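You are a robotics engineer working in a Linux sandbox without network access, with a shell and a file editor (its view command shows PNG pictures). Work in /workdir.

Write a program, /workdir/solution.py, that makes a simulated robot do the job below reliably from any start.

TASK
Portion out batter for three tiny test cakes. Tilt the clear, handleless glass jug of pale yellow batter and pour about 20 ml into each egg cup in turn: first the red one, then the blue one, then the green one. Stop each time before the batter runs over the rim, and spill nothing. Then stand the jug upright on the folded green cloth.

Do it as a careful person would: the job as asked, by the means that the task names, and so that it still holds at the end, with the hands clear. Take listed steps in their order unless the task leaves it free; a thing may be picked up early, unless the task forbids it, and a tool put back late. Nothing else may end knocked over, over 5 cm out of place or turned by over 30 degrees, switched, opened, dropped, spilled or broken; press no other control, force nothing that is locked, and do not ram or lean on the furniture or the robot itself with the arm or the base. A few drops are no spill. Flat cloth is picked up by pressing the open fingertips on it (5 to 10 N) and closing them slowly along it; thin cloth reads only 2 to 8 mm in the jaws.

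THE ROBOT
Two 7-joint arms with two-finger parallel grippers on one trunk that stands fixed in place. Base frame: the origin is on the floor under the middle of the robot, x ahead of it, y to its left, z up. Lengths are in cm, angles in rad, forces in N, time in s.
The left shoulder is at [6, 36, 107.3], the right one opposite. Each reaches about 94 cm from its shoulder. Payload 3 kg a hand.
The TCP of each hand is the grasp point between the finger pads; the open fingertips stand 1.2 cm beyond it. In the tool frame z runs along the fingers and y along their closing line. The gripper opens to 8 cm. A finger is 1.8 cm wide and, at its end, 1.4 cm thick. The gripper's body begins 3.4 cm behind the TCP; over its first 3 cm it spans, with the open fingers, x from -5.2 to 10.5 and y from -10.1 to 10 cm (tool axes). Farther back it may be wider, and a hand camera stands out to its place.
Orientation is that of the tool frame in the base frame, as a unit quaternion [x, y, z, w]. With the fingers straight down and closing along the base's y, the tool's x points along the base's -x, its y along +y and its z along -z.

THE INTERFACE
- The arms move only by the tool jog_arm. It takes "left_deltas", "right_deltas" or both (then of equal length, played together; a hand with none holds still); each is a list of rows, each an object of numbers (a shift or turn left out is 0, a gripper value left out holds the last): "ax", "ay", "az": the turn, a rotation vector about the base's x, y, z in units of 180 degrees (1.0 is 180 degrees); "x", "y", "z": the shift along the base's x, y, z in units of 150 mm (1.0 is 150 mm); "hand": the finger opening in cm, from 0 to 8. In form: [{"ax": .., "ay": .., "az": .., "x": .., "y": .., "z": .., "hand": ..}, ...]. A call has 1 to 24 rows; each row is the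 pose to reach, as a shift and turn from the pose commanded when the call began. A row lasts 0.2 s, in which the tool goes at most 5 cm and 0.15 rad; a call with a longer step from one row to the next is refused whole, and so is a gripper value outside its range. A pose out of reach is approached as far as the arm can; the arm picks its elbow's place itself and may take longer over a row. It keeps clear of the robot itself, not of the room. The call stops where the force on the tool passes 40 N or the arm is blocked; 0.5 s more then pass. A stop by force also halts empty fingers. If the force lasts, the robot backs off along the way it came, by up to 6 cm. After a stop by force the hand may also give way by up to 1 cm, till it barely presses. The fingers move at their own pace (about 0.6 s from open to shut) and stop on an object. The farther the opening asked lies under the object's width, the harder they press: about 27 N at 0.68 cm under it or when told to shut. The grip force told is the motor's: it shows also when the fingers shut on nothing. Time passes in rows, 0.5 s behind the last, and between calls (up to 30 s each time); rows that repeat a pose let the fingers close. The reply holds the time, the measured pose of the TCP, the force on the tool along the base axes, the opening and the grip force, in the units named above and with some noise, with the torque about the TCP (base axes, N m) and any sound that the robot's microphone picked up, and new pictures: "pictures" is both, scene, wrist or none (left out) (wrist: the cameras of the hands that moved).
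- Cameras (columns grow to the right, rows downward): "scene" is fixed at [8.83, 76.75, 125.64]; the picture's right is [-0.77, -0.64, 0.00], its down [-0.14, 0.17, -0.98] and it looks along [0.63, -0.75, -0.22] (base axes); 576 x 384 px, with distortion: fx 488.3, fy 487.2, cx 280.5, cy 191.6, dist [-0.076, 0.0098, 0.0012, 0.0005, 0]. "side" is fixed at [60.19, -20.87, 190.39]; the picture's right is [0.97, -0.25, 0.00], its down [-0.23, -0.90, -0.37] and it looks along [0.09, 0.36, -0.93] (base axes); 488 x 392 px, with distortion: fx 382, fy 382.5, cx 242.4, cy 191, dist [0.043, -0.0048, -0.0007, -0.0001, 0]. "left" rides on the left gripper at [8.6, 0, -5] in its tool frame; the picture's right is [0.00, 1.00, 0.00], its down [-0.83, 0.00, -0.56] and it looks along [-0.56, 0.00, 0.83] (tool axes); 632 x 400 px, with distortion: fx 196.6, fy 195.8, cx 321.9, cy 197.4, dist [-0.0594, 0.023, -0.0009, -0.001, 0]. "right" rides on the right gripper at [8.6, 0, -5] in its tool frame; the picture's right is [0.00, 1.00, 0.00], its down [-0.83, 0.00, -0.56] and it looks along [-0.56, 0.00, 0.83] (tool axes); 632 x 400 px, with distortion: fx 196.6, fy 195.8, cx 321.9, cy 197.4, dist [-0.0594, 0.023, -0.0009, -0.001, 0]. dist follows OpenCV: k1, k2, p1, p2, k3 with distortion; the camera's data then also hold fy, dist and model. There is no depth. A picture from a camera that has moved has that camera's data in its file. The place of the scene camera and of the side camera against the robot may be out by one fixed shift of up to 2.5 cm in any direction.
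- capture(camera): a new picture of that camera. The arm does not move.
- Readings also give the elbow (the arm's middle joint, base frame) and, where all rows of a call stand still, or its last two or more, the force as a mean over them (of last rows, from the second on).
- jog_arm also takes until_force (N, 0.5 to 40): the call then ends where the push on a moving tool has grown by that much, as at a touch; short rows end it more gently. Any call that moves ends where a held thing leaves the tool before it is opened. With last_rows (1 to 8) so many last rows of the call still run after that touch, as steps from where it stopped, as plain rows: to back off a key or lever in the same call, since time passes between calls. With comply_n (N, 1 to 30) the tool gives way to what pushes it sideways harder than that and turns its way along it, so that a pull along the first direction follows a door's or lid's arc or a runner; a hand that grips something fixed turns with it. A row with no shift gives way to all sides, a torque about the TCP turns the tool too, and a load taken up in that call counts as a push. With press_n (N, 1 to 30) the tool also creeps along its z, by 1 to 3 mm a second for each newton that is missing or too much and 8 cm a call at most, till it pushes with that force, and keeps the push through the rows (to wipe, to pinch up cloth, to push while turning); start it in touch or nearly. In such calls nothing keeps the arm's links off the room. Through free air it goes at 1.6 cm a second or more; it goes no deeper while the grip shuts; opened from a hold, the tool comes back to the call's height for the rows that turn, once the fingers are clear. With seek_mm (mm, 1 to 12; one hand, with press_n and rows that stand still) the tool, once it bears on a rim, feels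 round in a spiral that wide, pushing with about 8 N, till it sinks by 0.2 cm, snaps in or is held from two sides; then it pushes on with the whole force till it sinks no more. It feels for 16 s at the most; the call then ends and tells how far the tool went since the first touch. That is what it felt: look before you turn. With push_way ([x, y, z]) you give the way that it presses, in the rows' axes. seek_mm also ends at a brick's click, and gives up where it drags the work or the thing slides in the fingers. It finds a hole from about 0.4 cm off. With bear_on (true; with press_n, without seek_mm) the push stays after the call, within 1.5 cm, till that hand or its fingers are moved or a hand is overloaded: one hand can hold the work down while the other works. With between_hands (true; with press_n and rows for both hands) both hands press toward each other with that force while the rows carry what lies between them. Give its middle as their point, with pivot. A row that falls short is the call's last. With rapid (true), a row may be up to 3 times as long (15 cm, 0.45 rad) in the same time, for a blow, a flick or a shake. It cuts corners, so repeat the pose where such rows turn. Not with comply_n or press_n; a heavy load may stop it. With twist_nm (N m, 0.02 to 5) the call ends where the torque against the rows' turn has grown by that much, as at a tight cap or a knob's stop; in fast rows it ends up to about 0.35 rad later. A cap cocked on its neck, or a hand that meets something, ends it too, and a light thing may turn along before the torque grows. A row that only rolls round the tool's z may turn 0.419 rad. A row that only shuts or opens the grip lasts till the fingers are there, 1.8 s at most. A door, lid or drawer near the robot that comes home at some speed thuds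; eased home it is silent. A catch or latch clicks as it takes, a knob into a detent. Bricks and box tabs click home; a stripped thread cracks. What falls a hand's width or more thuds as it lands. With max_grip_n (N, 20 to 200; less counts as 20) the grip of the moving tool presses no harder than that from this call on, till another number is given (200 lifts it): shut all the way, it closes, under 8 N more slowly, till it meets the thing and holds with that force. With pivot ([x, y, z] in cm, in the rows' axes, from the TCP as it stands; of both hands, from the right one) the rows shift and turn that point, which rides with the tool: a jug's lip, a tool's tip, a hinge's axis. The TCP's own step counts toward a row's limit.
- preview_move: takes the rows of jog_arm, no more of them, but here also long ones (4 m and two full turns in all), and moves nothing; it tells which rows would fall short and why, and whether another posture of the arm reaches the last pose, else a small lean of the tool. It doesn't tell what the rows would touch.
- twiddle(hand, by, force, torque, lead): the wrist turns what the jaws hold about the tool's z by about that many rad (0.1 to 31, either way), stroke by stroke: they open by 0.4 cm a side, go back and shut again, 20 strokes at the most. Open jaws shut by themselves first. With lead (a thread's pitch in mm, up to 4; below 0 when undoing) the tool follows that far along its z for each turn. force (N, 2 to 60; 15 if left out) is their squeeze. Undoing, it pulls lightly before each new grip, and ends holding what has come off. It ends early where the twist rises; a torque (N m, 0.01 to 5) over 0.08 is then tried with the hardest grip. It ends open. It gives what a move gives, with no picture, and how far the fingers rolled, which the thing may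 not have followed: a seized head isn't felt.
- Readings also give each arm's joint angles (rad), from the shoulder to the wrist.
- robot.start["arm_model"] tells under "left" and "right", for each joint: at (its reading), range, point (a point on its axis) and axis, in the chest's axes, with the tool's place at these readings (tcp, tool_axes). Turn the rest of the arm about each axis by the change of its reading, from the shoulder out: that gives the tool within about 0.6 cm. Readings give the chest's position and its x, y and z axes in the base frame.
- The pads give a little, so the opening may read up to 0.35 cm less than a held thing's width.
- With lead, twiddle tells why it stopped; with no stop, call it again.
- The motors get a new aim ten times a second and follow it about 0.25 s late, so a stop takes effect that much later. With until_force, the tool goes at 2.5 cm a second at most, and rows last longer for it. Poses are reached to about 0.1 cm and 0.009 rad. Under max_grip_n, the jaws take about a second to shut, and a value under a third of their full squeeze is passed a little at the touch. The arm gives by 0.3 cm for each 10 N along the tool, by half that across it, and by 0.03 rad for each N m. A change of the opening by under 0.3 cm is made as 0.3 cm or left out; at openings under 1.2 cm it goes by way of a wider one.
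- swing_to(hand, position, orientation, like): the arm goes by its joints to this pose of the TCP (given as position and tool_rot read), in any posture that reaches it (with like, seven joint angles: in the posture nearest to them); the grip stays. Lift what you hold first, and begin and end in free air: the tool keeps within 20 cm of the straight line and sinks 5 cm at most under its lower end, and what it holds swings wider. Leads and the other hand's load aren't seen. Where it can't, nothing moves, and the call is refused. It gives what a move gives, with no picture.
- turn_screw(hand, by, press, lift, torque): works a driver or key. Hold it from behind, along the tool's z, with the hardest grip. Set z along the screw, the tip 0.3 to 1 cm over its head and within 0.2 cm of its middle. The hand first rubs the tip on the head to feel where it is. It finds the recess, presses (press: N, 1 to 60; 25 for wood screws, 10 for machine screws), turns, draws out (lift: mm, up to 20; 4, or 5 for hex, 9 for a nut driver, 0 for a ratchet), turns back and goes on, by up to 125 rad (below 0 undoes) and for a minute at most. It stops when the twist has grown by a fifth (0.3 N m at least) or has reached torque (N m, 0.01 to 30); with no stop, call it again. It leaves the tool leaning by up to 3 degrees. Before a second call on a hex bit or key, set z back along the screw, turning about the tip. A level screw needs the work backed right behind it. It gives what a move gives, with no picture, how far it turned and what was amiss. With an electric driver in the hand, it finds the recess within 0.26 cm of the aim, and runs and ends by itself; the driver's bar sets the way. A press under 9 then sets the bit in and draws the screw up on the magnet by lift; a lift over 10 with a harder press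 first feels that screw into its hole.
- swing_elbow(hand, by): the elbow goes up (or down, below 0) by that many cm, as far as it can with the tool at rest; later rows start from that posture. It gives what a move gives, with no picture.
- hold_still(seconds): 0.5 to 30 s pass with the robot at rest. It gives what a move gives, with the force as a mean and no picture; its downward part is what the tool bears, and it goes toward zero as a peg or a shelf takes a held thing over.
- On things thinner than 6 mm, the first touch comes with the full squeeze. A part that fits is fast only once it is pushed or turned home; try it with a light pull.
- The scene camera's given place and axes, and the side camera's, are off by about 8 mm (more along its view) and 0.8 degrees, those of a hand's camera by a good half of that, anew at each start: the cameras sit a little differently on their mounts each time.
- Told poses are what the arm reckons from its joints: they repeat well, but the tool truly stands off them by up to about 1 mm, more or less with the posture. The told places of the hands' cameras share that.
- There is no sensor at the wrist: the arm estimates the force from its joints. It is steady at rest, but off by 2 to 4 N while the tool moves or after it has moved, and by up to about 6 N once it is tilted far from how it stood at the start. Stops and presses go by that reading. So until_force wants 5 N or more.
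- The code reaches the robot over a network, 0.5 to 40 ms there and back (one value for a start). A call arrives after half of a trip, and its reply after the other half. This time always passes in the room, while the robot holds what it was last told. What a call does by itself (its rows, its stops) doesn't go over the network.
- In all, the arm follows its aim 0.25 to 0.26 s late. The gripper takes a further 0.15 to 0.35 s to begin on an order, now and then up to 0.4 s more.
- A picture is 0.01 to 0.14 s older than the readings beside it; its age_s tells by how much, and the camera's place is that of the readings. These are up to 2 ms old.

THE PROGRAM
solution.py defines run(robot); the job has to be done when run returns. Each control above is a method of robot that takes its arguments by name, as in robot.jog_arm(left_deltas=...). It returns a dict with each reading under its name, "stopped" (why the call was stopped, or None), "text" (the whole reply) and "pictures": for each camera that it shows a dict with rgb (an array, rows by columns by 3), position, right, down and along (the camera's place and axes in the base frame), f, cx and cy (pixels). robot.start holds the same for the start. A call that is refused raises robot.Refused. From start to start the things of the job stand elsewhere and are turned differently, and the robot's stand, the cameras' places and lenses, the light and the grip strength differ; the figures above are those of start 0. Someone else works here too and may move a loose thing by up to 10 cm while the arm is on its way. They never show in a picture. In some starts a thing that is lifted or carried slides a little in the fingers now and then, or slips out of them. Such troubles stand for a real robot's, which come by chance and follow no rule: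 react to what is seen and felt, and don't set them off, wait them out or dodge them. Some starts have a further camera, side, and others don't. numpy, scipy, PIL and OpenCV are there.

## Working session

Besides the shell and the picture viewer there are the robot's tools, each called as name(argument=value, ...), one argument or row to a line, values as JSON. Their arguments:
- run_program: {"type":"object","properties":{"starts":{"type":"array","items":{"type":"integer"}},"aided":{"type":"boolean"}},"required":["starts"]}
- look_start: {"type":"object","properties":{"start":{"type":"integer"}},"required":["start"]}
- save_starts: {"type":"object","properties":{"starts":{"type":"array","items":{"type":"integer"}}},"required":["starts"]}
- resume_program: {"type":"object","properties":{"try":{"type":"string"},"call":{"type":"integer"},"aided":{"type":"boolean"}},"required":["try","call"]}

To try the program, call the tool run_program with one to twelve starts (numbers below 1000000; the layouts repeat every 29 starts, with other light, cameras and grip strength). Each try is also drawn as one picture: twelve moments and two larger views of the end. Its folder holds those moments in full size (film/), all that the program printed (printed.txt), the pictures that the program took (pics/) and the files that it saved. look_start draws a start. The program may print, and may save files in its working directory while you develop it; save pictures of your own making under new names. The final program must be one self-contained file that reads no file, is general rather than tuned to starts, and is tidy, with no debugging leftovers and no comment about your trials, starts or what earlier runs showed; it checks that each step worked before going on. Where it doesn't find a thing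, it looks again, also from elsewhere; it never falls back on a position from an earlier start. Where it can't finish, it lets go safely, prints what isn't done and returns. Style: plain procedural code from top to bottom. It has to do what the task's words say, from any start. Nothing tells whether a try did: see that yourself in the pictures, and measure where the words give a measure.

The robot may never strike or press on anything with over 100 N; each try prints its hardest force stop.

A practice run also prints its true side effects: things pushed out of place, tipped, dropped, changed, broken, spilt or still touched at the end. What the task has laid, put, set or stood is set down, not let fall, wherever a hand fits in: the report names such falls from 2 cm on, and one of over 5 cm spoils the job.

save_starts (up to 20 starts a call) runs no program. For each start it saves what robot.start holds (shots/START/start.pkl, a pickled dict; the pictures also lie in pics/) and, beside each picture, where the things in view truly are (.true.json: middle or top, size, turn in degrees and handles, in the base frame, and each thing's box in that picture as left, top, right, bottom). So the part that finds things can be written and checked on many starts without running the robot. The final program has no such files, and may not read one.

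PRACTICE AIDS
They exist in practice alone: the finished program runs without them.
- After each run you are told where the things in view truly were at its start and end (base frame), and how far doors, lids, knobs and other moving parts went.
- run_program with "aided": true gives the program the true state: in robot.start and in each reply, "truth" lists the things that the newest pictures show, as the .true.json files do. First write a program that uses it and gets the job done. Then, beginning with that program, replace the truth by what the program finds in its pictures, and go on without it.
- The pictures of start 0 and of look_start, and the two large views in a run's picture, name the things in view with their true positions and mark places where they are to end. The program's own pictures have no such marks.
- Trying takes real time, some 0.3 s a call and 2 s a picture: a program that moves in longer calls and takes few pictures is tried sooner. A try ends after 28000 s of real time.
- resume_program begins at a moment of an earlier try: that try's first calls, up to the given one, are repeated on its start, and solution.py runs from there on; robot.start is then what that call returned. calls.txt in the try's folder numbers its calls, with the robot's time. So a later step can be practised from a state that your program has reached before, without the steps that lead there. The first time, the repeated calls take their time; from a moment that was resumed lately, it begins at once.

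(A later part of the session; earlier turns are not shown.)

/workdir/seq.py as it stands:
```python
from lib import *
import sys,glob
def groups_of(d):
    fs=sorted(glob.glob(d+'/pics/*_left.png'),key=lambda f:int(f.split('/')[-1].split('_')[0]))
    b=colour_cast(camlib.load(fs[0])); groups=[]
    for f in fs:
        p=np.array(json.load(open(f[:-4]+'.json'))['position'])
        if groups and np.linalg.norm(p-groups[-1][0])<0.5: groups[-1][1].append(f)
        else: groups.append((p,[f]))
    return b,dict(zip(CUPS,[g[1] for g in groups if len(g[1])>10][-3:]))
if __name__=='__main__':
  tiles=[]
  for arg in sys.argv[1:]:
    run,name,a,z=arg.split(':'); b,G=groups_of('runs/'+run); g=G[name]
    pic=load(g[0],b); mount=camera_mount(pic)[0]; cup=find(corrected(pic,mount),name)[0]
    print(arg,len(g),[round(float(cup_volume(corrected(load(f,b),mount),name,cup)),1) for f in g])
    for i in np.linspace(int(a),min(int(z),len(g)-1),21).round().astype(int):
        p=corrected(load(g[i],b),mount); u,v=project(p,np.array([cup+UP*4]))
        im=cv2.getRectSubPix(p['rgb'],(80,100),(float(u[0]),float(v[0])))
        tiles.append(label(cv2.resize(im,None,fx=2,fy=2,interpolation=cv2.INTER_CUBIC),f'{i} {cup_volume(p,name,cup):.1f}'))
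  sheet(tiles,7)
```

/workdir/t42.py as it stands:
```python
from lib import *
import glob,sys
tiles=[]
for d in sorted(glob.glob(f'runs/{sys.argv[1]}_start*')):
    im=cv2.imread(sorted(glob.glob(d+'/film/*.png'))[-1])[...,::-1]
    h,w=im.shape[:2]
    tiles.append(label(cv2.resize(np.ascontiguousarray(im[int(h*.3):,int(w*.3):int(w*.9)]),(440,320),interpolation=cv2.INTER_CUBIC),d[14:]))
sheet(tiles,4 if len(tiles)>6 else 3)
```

run_program(
  starts=[1042,1043,1044,1045,1047],
  aided=false,
)

```text
start 1042: the program ran to its end; ended at 264 s after 279 calls; force stops 0; side effects: none; picture: runs/035_start1042/film.png
truly, at the start (base frame, cm): jug of waffle batter middle [61.4, 8.1, 97.0], turned -35.0 degrees; egg cup middle [56.1, -6.7, 93.1], turned -58.0 degrees; egg cup middle [77.1, -16.9, 93.1], turned -33.0 degrees; egg cup middle [62.2, -25.8, 93.1], turned -175.0 degrees; folded cleaning cloth middle [63.0, 44.9, 91.8], turned 20.0 degrees; pepper jar middle [90.5, 31.5, 96.5], turned -70.0 degrees; kitchen roll middle [98.0, 15.0, 102.5], turned -90.0 degrees; marjoram jar middle [91.5, 37.0, 96.5], turned -70.0 degrees
truly, at the end (base frame, cm): jug of waffle batter middle [63.2, 44.4, 98.6], turned 9.0 degrees; egg cup middle [56.1, -6.7, 93.1], turned -58.0 degrees; egg cup middle [77.1, -16.9, 93.1], turned -33.0 degrees; egg cup middle [62.2, -25.8, 93.1], turned -175.0 degrees; folded cleaning cloth middle [63.0, 44.9, 91.8], turned 20.0 degrees; air fryer timer dial middle [78.3, 59.5, 112.9], turned to 0.0 degrees (shut 0.0, open 270.0); hob power key middle [59.4, -53.0, 91.6], slid to -0.0 (shut 0.0, open 0.2); hob minus key middle [59.4, -57.0, 91.6], slid to -0.0 (shut 0.0, open 0.2); air fryer temperature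 dial middle [78.3, 68.5, 112.9], turned to 0.0 degrees (shut 0.0, open 270.0); paprika jar middle [90.0, 42.5, 96.5], turned -70.0 degrees; air fryer basket middle [84.7, 64.0, 99.3], slid to 0.0 (shut 0.0, open 17.0); pepper jar middle [90.5, 31.5, 96.5], turned -70.0 degrees; marjoram jar middle [91.5, 37.0, 96.5], turned -70.0 degrees
truly, parts that move: air fryer timer dial turns from 0 (shut) to 270 (open) degrees: 0 at the start, 0 to 0 on the way, 0 at the end; air fryer temperature dial turns from 0 (shut) to 270 (open) degrees: 0 at the start, 0 to 0 on the way, 0 at the end; air fryer basket slides from 0 (shut) to 170 (open) mm: 0 at the start, 0 to 0 on the way, 0 at the end; hob power key slides from 0 (shut) to 2 (open) mm: -0 at the start, -0 to -0 on the way, -0 at the end; hob minus key slides from 0 (shut) to 2 (open) mm: -0 at the start, -0 to -0 on the way, -0 at the end; hob plus key slides from 0 (shut) to 2 (open) mm: -0 at the start, -0 to -0 on the way, -0 at the end; hob one zone key slides from 0 (shut) to 2 (open) mm: -0 at the start, -0 to -0 on the way, -0 at the end; hob two zone key slides from 0 (shut) to 2 (open) mm: -0 at the start, -0 to -0 on the way, -0 at the end
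The red cup holds about 18 ml.
The blue cup holds about 18 ml.
The green cup holds about 18 ml.
The jug stands on the cloth.

start 1043: the program ran to its end; ended at 241 s after 286 calls; force stops 0; side effects: none; picture: runs/035_start1043/film.png
truly, at the start (base frame, cm): jug of waffle batter middle [70.6, -0.7, 97.0], turned -162.0 degrees; egg cup middle [58.1, -3.6, 93.1], turned 58.0 degrees; egg cup middle [71.6, -21.0, 93.1], turned -120.0 degrees; egg cup middle [56.4, -23.7, 93.1], turned 42.0 degrees; folded cleaning cloth middle [72.0, 22.0, 91.8], turned 26.0 degrees; pepper jar middle [90.5, 31.5, 96.5], turned -70.0 degrees; kitchen roll middle [98.0, 15.0, 102.5], turned -90.0 degrees; hob power key middle [59.4, -53.0, 91.6], slid to -0.0 (shut 0.0, open 0.2); air fryer timer dial middle [78.3, 59.5, 112.9], turned to 0.0 degrees (shut 0.0, open 270.0)
truly, at the end (base frame, cm): jug of waffle batter middle [71.7, 22.4, 98.6], turned -170.0 degrees; egg cup middle [58.1, -3.6, 93.1], turned 58.0 degrees; egg cup middle [71.6, -21.0, 93.1], turned -120.0 degrees; egg cup middle [56.4, -23.7, 93.1], turned 42.0 degrees; folded cleaning cloth middle [72.0, 22.0, 91.8], turned 26.0 degrees; air fryer timer dial middle [78.3, 59.5, 112.9], turned to 0.0 degrees (shut 0.0, open 270.0); hob power key middle [59.4, -53.0, 91.6], slid to -0.0 (shut 0.0, open 0.2); hob minus key middle [59.4, -57.0, 91.6], slid to -0.0 (shut 0.0, open 0.2); hob plus key middle [59.4, -61.0, 91.6], slid to -0.0 (shut 0.0, open 0.2); air fryer temperature dial middle [78.3, 68.5, 112.9], turned to 0.0 degrees (shut 0.0, open 270.0); hob one zone key middle [59.4, -67.0, 91.6], slid to -0.0 (shut 0.0, open 0.2); hob two zone key middle [59.4,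 -71.0, 91.6], slid to -0.0 (shut 0.0, open 0.2); paprika jar middle [90.0, 42.5, 96.5], turned -70.0 degrees; air fryer basket middle [84.7, 64.0, 99.3], slid to 0.0 (shut 0.0, open 17.0); pepper jar middle [90.5, 31.5, 96.5], turned -70.0 degrees; marjoram jar middle [91.5, 37.0, 96.5], turned -70.0 degrees
truly, parts that move: hob power key slides from 0 (shut) to 2 (open) mm: -0 at the start, -0 to -0 on the way, -0 at the end; air fryer timer dial turns from 0 (shut) to 270 (open) degrees: 0 at the start, 0 to 0 on the way, 0 at the end; air fryer temperature dial turns from 0 (shut) to 270 (open) degrees: 0 at the start, 0 to 0 on the way, 0 at the end; air fryer basket slides from 0 (shut) to 170 (open) mm: 0 at the start, 0 to 0 on the way, 0 at the end; hob minus key slides from 0 (shut) to 2 (open) mm: -0 at the start, -0 to -0 on the way, -0 at the end; hob plus key slides from 0 (shut) to 2 (open) mm: -0 at the start, -0 to -0 on the way, -0 at the end; hob one zone key slides from 0 (shut) to 2 (open) mm: -0 at the start, -0 to -0 on the way, -0 at the end; hob two zone key slides from 0 (shut) to 2 (open) mm: -0 at the start, -0 to -0 on the way, -0 at the end
The red cup holds about 18 ml.
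The blue cup holds about 18 ml.
The green cup holds about 18 ml.
The jug stands on the cloth.

start 1044: the program ran to its end; ended at 291 s after 300 calls; force stops 0; side effects: none; picture: runs/035_start1044/film.png
truly, at the start (base frame, cm): jug of waffle batter middle [72.5, 17.4, 97.0], turned -79.0 degrees; egg cup middle [68.1, -2.8, 93.1], turned 109.0 degrees; egg cup middle [83.4, -10.3, 93.1], turned -121.0 degrees; egg cup middle [64.7, -21.2, 93.1], turned -42.0 degrees; folded cleaning cloth middle [79.2, 38.9, 91.8], turned 153.0 degrees; hob power key middle [64.4, -48.0, 91.6], slid to -0.0 (shut 0.0, open 0.2); hob minus key middle [64.4, -52.0, 91.6], slid to -0.0 (shut 0.0, open 0.2)
truly, at the end (base frame, cm): jug of waffle batter middle [78.8, 38.1, 98.6], turned -82.0 degrees; egg cup middle [68.1, -2.8, 93.1], turned 109.0 degrees; egg cup middle [83.4, -10.3, 93.1], turned -121.0 degrees; egg cup middle [64.7, -21.2, 93.1], turned -42.0 degrees; folded cleaning cloth middle [79.2, 38.9, 91.8], turned 153.0 degrees; hob power key middle [64.4, -48.0, 91.6], slid to -0.0 (shut 0.0, open 0.2); hob minus key middle [64.4, -52.0, 91.6], slid to -0.0 (shut 0.0, open 0.2); hob plus key middle [64.4, -56.0, 91.6], slid to -0.0 (shut 0.0, open 0.2); air fryer timer dial middle [83.3, 64.5, 112.9], turned to 0.0 degrees (shut 0.0, open 270.0)
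truly, parts that move: hob power key slides from 0 (shut) to 2 (open) mm: -0 at the start, -0 to -0 on the way, -0 at the end; hob minus key slides from 0 (shut) to 2 (open) mm: -0 at the start, -0 to -0 on the way, -0 at the end; air fryer timer dial turns from 0 (shut) to 270 (open) degrees: 0 at the start, 0 to 0 on the way, 0 at the end; hob plus key slides from 0 (shut) to 2 (open) mm: -0 at the start, -0 to -0 on the way, -0 at the end; hob one zone key slides from 0 (shut) to 2 (open) mm: -0 at the start, -0 to -0 on the way, -0 at the end; hob two zone key slides from 0 (shut) to 2 (open) mm: -0 at the start, -0 to -0 on the way, -0 at the end; hob three zone key slides from 0 (shut) to 2 (open) mm: -0 at the start, -0 to -0 on the way, -0 at the end; top tableware drawer slides from 0 (shut) to 450 (open) mm: 0 at the start, 0 to 0 on the way, 0 at the end
The red cup holds about 18 ml.
The blue cup holds about 18 ml.
The green cup holds about 18 ml.
The jug stands on the cloth.

start 1045: the program ran to its end; ended at 279 s after 287 calls; force stops 0; side effects: none; picture: runs/035_start1045/film.png
truly, at the start (base frame, cm): jug of waffle batter middle [71.2, -7.3, 97.0], turned -155.0 degrees; egg cup middle [62.9, -18.5, 93.1], turned 154.0 degrees; egg cup middle [83.5, -27.4, 93.1], turned 37.0 degrees; egg cup middle [61.7, -37.2, 93.1], turned -160.0 degrees; folded cleaning cloth middle [78.2, 41.3, 91.8], turned 78.0 degrees
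truly, at the end (base frame, cm): jug of waffle batter middle [77.9, 41.0, 98.6], turned -132.0 degrees; egg cup middle [62.9, -18.5, 93.1], turned 154.0 degrees; egg cup middle [83.5, -27.4, 93.1], turned 37.0 degrees; egg cup middle [61.7, -37.2, 93.1], turned -160.0 degrees; folded cleaning cloth middle [78.2, 41.3, 91.8], turned 78.0 degrees; air fryer timer dial middle [83.3, 54.5, 112.9], turned to 0.0 degrees (shut 0.0, open 270.0); hob power key middle [64.4, -58.0, 91.6], slid to -0.0 (shut 0.0, open 0.2); hob minus key middle [64.4, -62.0, 91.6], slid to -0.0 (shut 0.0, open 0.2); air fryer temperature dial middle [83.3, 63.5, 112.9], turned to 0.0 degrees (shut 0.0, open 270.0); hob plus key middle [64.4, -66.0, 91.6], slid to -0.0 (shut 0.0, open 0.2)
truly, parts that move: air fryer timer dial turns from 0 (shut) to 270 (open) degrees: 0 at the start, 0 to 0 on the way, 0 at the end; air fryer temperature dial turns from 0 (shut) to 270 (open) degrees: 0 at the start, 0 to 0 on the way, 0 at the end; hob power key slides from 0 (shut) to 2 (open) mm: -0 at the start, -0 to -0 on the way, -0 at the end; hob minus key slides from 0 (shut) to 2 (open) mm: -0 at the start, -0 to -0 on the way, -0 at the end; hob plus key slides from 0 (shut) to 2 (open) mm: -0 at the start, -0 to -0 on the way, -0 at the end; hob one zone key slides from 0 (shut) to 2 (open) mm: -0 at the start, -0 to -0 on the way, -0 at the end; top tableware drawer slides from 0 (shut) to 450 (open) mm: 0 at the start, 0 to 0 on the way, 0 at the end; top hob drawer slides from 0 (shut) to 450 (open) mm: 0 at the start, 0 to 0 on the way, 0 at the end
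The red cup holds about 17 ml.
The blue cup holds about 18 ml.
The green cup holds about 19 ml.
The jug stands on the cloth.

start 1047: the program ran to its end; ended at 284 s after 293 calls; force stops 0; side effects: none; picture: runs/035_start1047/film.png
truly, at the start (base frame, cm): jug of waffle batter middle [71.8, 6.9, 97.0], turned -38.0 degrees; egg cup middle [68.8, -3.8, 93.1], turned -143.0 degrees; egg cup middle [82.1, -12.0, 93.1], turned -129.0 degrees; egg cup middle [62.8, -27.0, 93.1], turned -131.0 degrees; folded cleaning cloth middle [72.1, 26.3, 91.8], turned 134.0 degrees; hob power key middle [64.4, -48.0, 91.6], slid to -0.0 (shut 0.0, open 0.2); hob minus key middle [64.4, -52.0, 91.6], slid to -0.0 (shut 0.0, open 0.2)
truly, at the end (base frame, cm): jug of waffle batter middle [71.5, 26.8, 98.6], turned -47.0 degrees; egg cup middle [68.8, -3.8, 93.1], turned -143.0 degrees; egg cup middle [82.1, -12.0, 93.1], turned -129.0 degrees; egg cup middle [62.8, -27.0, 93.1], turned -131.0 degrees; folded cleaning cloth middle [72.1, 26.3, 91.8], turned 134.0 degrees; hob power key middle [64.4, -48.0, 91.6], slid to -0.0 (shut 0.0, open 0.2); hob minus key middle [64.4, -52.0, 91.6], slid to -0.0 (shut 0.0, open 0.2); hob plus key middle [64.4, -56.0, 91.6], slid to -0.0 (shut 0.0, open 0.2); hob one zone key middle [64.4, -62.0, 91.6], slid to -0.0 (shut 0.0, open 0.2); air fryer timer dial middle [83.3, 64.5, 112.9], turned to 0.0 degrees (shut 0.0, open 270.0)
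truly, parts that move: hob power key slides from 0 (shut) to 2 (open) mm: -0 at the start, -0 to -0 on the way, -0 at the end; hob minus key slides from 0 (shut) to 2 (open) mm: -0 at the start, -0 to -0 on the way, -0 at the end; air fryer timer dial turns from 0 (shut) to 270 (open) degrees: 0 at the start, 0 to 0 on the way, 0 at the end; hob plus key slides from 0 (shut) to 2 (open) mm: -0 at the start, -0 to -0 on the way, -0 at the end; hob one zone key slides from 0 (shut) to 2 (open) mm: -0 at the start, -0 to -0 on the way, -0 at the end; hob two zone key slides from 0 (shut) to 2 (open) mm: -0 at the start, -0 to -0 on the way, -0 at the end; hob three zone key slides from 0 (shut) to 2 (open) mm: -0 at the start, -0 to -0 on the way, -0 at the end; top tableware drawer slides from 0 (shut) to 450 (open) mm: 0 at the start, 0 to 0 on the way, 0 at the end
The red cup holds about 18 ml.
The blue cup holds about 18 ml.
The green cup holds about 18 ml.
The jug stands on the cloth.
```

View /workdir/pics/m2.png

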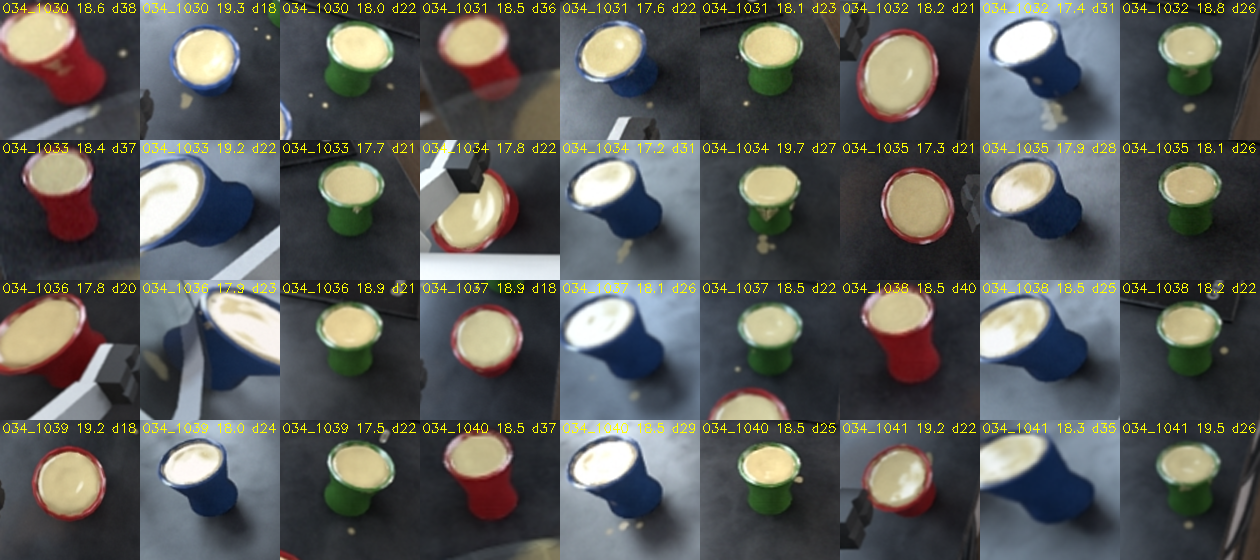

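View /workdir/pics/m.png

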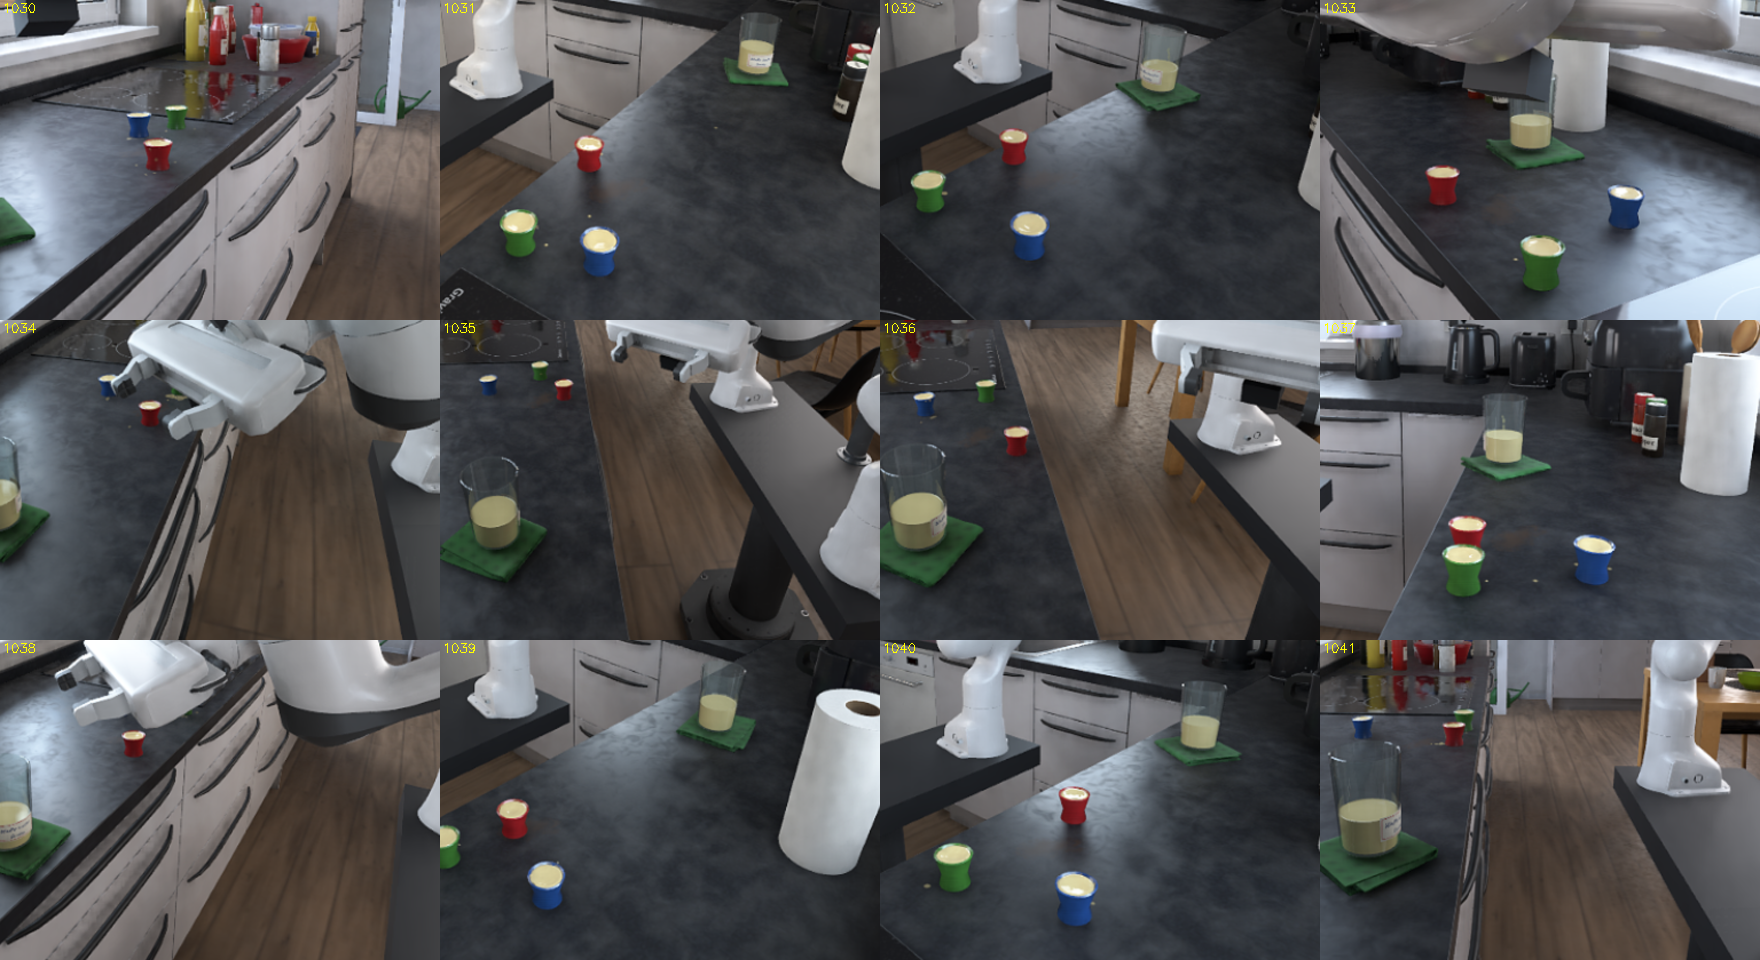

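```bash
cd /workdir && python3 seq.py 034_start1034:green:8:60 && cp pics/m.png pics/m3.png && python3 t35.py 035 && cp pics/m.png pics/m2.png && sed -i 's/im\[int(h\*.3):,int(w\*.3):int(w\*.9)\]),(440,320)/im),(560,350)/' t42.py && python3 t42.py 035 && cat t40.py && python3 t40.py 034 035 2>&1 | cut -c1-260 | tail -40
```

```text
034_start1034:green:8:60 32 [0.0, 0.0, 0.0, 0.0, 0.0, 0.0, 0.0, 0.0, 0.0, 2.1, 3.6, 5.6, 5.6, 6.2, 6.7, 7.6, 8.6, 9.4, 10.1, 10.8, 11.0, 12.1, 12.7, 13.7, 14.6, 15.0, 16.0, 16.5, 16.2, 16.4, 17.0, 19.7]
# how the jug sat in the right hand through each try, and the end scenes
from lib import *
import glob,sys
from multiprocessing import Pool
exec(open('/workdir/src/e_move.py').read())
num=lambda f:int(f.split('/')[-1].split('_')[0])
def pose_of(raw):
    tool=np.array([raw["right"],raw["down"],raw["along"]]).T@CAMERA_AXES
    return measured_pose({'h_tool_rot':Rotation.from_matrix(tool).as_quat(),'h_position':raw['position']-tool@CAMERA},'h')
def one(d):
    out=[]
    for h in HANDS:
        fs=sorted(glob.glob(d+f'/pics/*_{h}.png'),key=num); b=colour_cast(camlib.load(fs[0])); m,s=camera_mount(load(fs[2],b)); lastp=None
        for f in fs[3:]:
            raw=load(f,b); pose=pose_of(raw)
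            if pose[2]>118 or (h=='left' and abs(pose[4]-12)<1): continue
            c,s=fit_surface(corrected(raw,m),pose,6.0)
            if s>0.33 and c[2]<2.4: out.append((num(f),f"{'|' if pose[2]<97.6 else ''}{h[0]}{c[0]:.1f}/{c[2]:.1f}"+(f'({s:.2f})' if s<0.5 else '')))
    return d[-4:]+' '+' '.join(o[1] for o in sorted(out))
if __name__=='__main__':
    with Pool(2) as P:
        for o in P.map(one,sorted(glob.glob(f'runs/{sys.argv[1]}_start*'))): print(o)
    tiles=[label(cv2.resize(cv2.imread(d+'/film.png')[600:1000,20:620,::-1],(390,260)),d[-4:]) for d in sorted(glob.glob(f'runs/{sys.argv[1]}_start*'))]
    sheet(tiles,3)
1030 |r1.2/0.8 r1.2/0.8 r1.2/0.8 r1.2/0.8 r1.2/0.8 r1.2/0.8 r0.7/0.8 r0.7/0.8 r0.2/0.8 r0.2/0.8 r-0.3/0.8 r-0.3/0.9
1031 |r1.3/0.7 r1.3/0.7 r1.3/0.7 r1.3/0.7 r1.3/0.7 r1.2/0.9 r1.2/0.9 r1.2/0.9 r0.7/0.9 r0.7/0.9 r0.7/0.9 r0.7/0.9 r0.1/1.0 r0.2/1.0 r-0.5/1.3 r-0.3/1.3 r-0.3/1.3 r-0.3/1.3 |l-0.3/0.7 l-0.3/0.7 l-0.3/0.7 l-0.3/0.7 l-0.3/0.7 l-0.3/0.7
1032 |r0.0/0.7 r0.0/0.7 r0.0/0.7 r0.0/0.7 r0.0/0.7 r-0.0/0.7 r-0.6/0.8 r-0.6/0.8 r-1.1/0.8 r-1.1/0.8 r-1.6/0.8 r-1.6/0.8
1033 |r-0.2/0.8 r-0.2/0.8 r-0.2/0.8 r-0.2/0.8 r-0.2/0.8 r-0.2/0.8 r-0.7/0.8(0.45) r-0.7/0.8 r-1.3/0.8 r-1.3/0.8 r-2.0/1.3 r-1.9/1.3
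1034 |r0.3/0.7 r0.4/0.7 r0.3/0.7 r0.3/0.7 r0.3/0.7 r0.3/0.7 r-0.2/0.8 r-0.2/0.8 r-0.7/1.0 r-0.7/1.0 r-1.4/1.3 r-1.4/1.5 |l-1.4/0.8 l-1.4/0.8 l-1.4/0.8 l-1.4/0.8 l-1.4/0.8 l-1.4/0.8
1035 |r0.3/0.8 r0.3/0.8 r0.3/0.8 r0.3/0.8 r0.3/0.8 r0.3/0.8 r-0.2/0.8 r-0.3/0.8 r-0.8/0.9 r-0.9/0.9 r-1.4/1.0 r-1.3/1.0 |l-1.3/0.9 l-1.3/0.9 l-1.3/0.9 l-1.3/0.9 l-1.2/0.9 l-1.2/0.9
1036 |r0.0/0.7 r0.0/0.7 r0.0/0.7 r0.0/0.7 r0.0/0.7 r0.0/0.7 r-0.5/0.6 r-0.5/0.7 r-1.1/0.7 r-1.0/0.7 r-1.6/0.8 r-1.6/0.8 |l-1.6/0.8 l-1.6/0.8 l-1.6/0.8 l-1.6/0.8 l-1.6/0.8 l-1.6/0.8
1037 |r0.4/0.8 r0.3/0.8 r0.4/0.8 r0.4/0.8 r0.4/0.8 r0.3/0.8 r-0.2/0.8 r-0.2/0.8 r-0.7/0.8 r-0.7/0.9 r-1.2/0.9 r-1.2/0.9
1038 |r-0.4/0.8 r-0.4/0.8 r-0.4/0.8 r-0.4/0.8 r-0.4/0.8 r-0.4/0.8 r-0.9/0.8 r-0.9/0.8 r-1.5/0.9 r-1.5/0.9 r-2.0/0.9 r-1.9/0.9 |l-2.0/0.9 l-2.0/0.9 l-2.0/0.9 l-2.0/0.9 l-2.0/0.9 l-2.1/1.1
1039 |r0.3/0.7 r0.3/0.7 r0.3/0.7 r0.3/0.7 r0.3/0.7 r0.3/0.7 |r0.4/0.7 r0.4/0.7 r0.4/0.7 r0.4/0.7 r0.4/0.7 r0.4/0.7 r-0.1/0.7 r-0.1/0.7 r-0.7/0.8 r-0.7/0.8 r-1.2/0.8 r-1.1/0.8 |l-1.2/0.9 l-1.2/0.9 l-1.2/0.9 l-1.2/0.9 l-1.2/0.9 l-1.1/0.9
1040 |l0.4/0.8 l0.4/0.8 l0.4/0.8 l0.4/0.8 l0.4/0.8 l0.4/0.8 |r0.4/0.7 r-1.1/0.8 |r0.4/0.7 r0.4/0.6 r0.4/0.6 r0.4/0.7 r0.4/0.6 r0.2/0.6 r-0.3/0.6(0.48) r-0.3/0.6 r-0.8/0.6 r-0.8/0.6 r-1.3/0.6(0.47) r-1.3/0.7 |l-1.1/0.8 l-1.1/0.8 l-1.1/0.8 l-1.1/0.8 l-1.1/0.8 l-
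1041 |r0.2/0.7 r0.2/0.8 r-5.4/0.7 |r0.2/0.8 r0.2/0.8 r0.2/0.8 r0.1/0.8 r0.1/0.8 r0.1/1.0 r-0.1/0.7 r-0.1/0.7 r-0.6/0.7 r-0.6/0.7 r-1.2/0.7 r-1.3/0.8 |l-1.4/0.9 l-1.4/0.9 l-1.4/0.9 l-1.4/0.9 l-1.4/0.9 l-1.4/0.9
```

View /workdir/pics/m3.png

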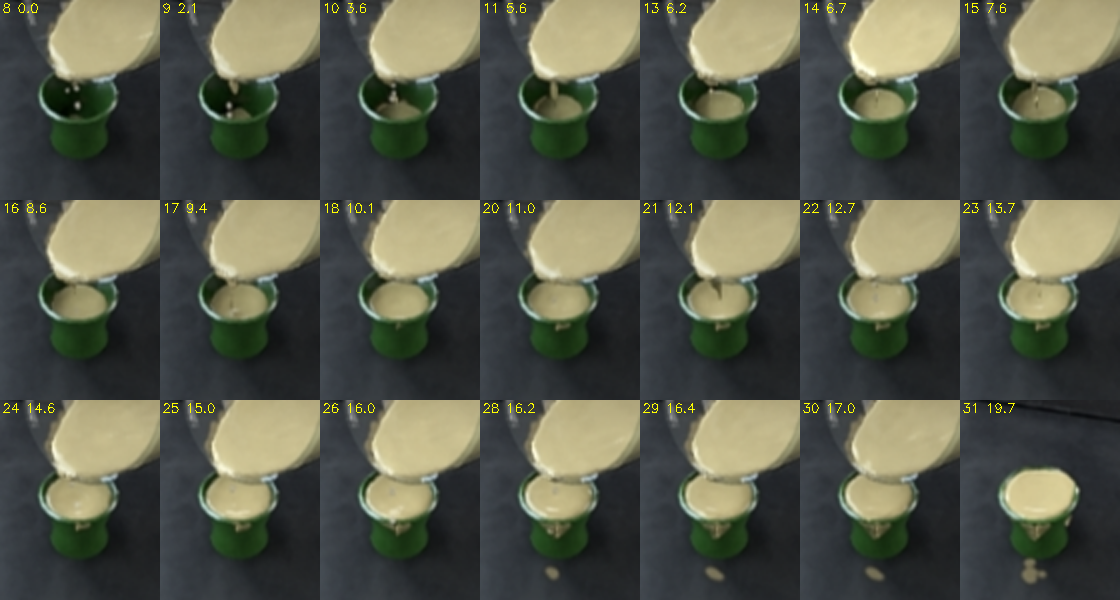

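View /workdir/pics/m2.png

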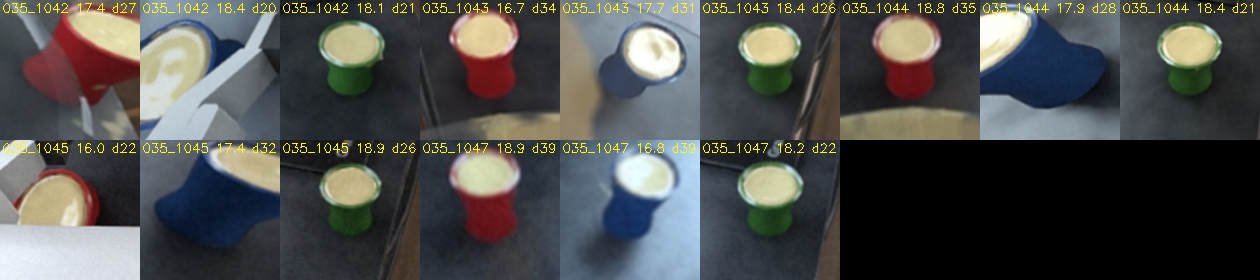

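```bash
cd /workdir && python3 t40.py 035 2>&1 | cut -c1-300; cmp solution.py solution_v33.py && echo same
```

```text
1042 |r0.5/0.7 r0.5/0.7 r0.5/0.7 r0.5/0.7 r0.5/0.7 r0.4/0.6 r-0.1/0.7 r-0.1/0.7 r-0.7/0.7 r-0.6/0.7 r-1.2/0.7 r-1.1/0.7 |l-1.2/0.9 l-1.2/0.9 l-1.2/0.9 l-1.2/0.9 l-1.2/0.9 l-1.2/0.9
1043 |r-0.4/0.7 r-0.4/0.7 r-0.4/0.7 r-0.4/0.7 r-0.4/0.7 r-0.4/0.6 r-0.9/0.6 r-0.9/0.6 r-1.4/0.6 r-1.4/0.6(0.45) r-2.0/0.7(0.47) r-2.0/0.7
1044 |r-0.3/0.9 r-0.3/0.9 r-0.3/0.9 r-0.3/0.9 r-0.3/0.9 r-0.3/0.8 r-0.8/0.8 r-0.8/0.8 r-1.4/0.9 r-1.4/0.9 r-1.9/0.9 r-1.9/1.0 |l-2.0/0.8 |l-2.0/0.8 l-2.0/0.8 l-2.0/0.8 l-2.0/0.8 l-2.0/0.8 l-2.0/0.8
1045 |r0.3/0.7 r0.3/0.7 r0.3/0.7 r0.3/0.7 r0.3/0.7 r0.3/0.7 r-0.2/0.7 r-0.2/0.7 r-0.7/0.7 r-0.7/0.7 r-1.2/0.7 r-1.3/0.8 |l-1.3/0.9 l-1.3/0.9 l-1.3/0.9 l-1.3/0.9 l-1.3/0.9 l-1.3/0.9
1047 |r0.2/0.8 r0.2/0.8 r0.2/0.8 r0.2/0.8 r0.2/0.8 r0.3/0.8 |r0.3/0.7 r0.3/0.7 r0.3/0.7 r0.3/0.7 r0.3/0.7 r0.3/0.7 r-0.2/0.7 r-0.3/0.7 r-0.8/0.7 r-0.7/0.7 r-1.3/0.7 r-1.2/0.8
same
```

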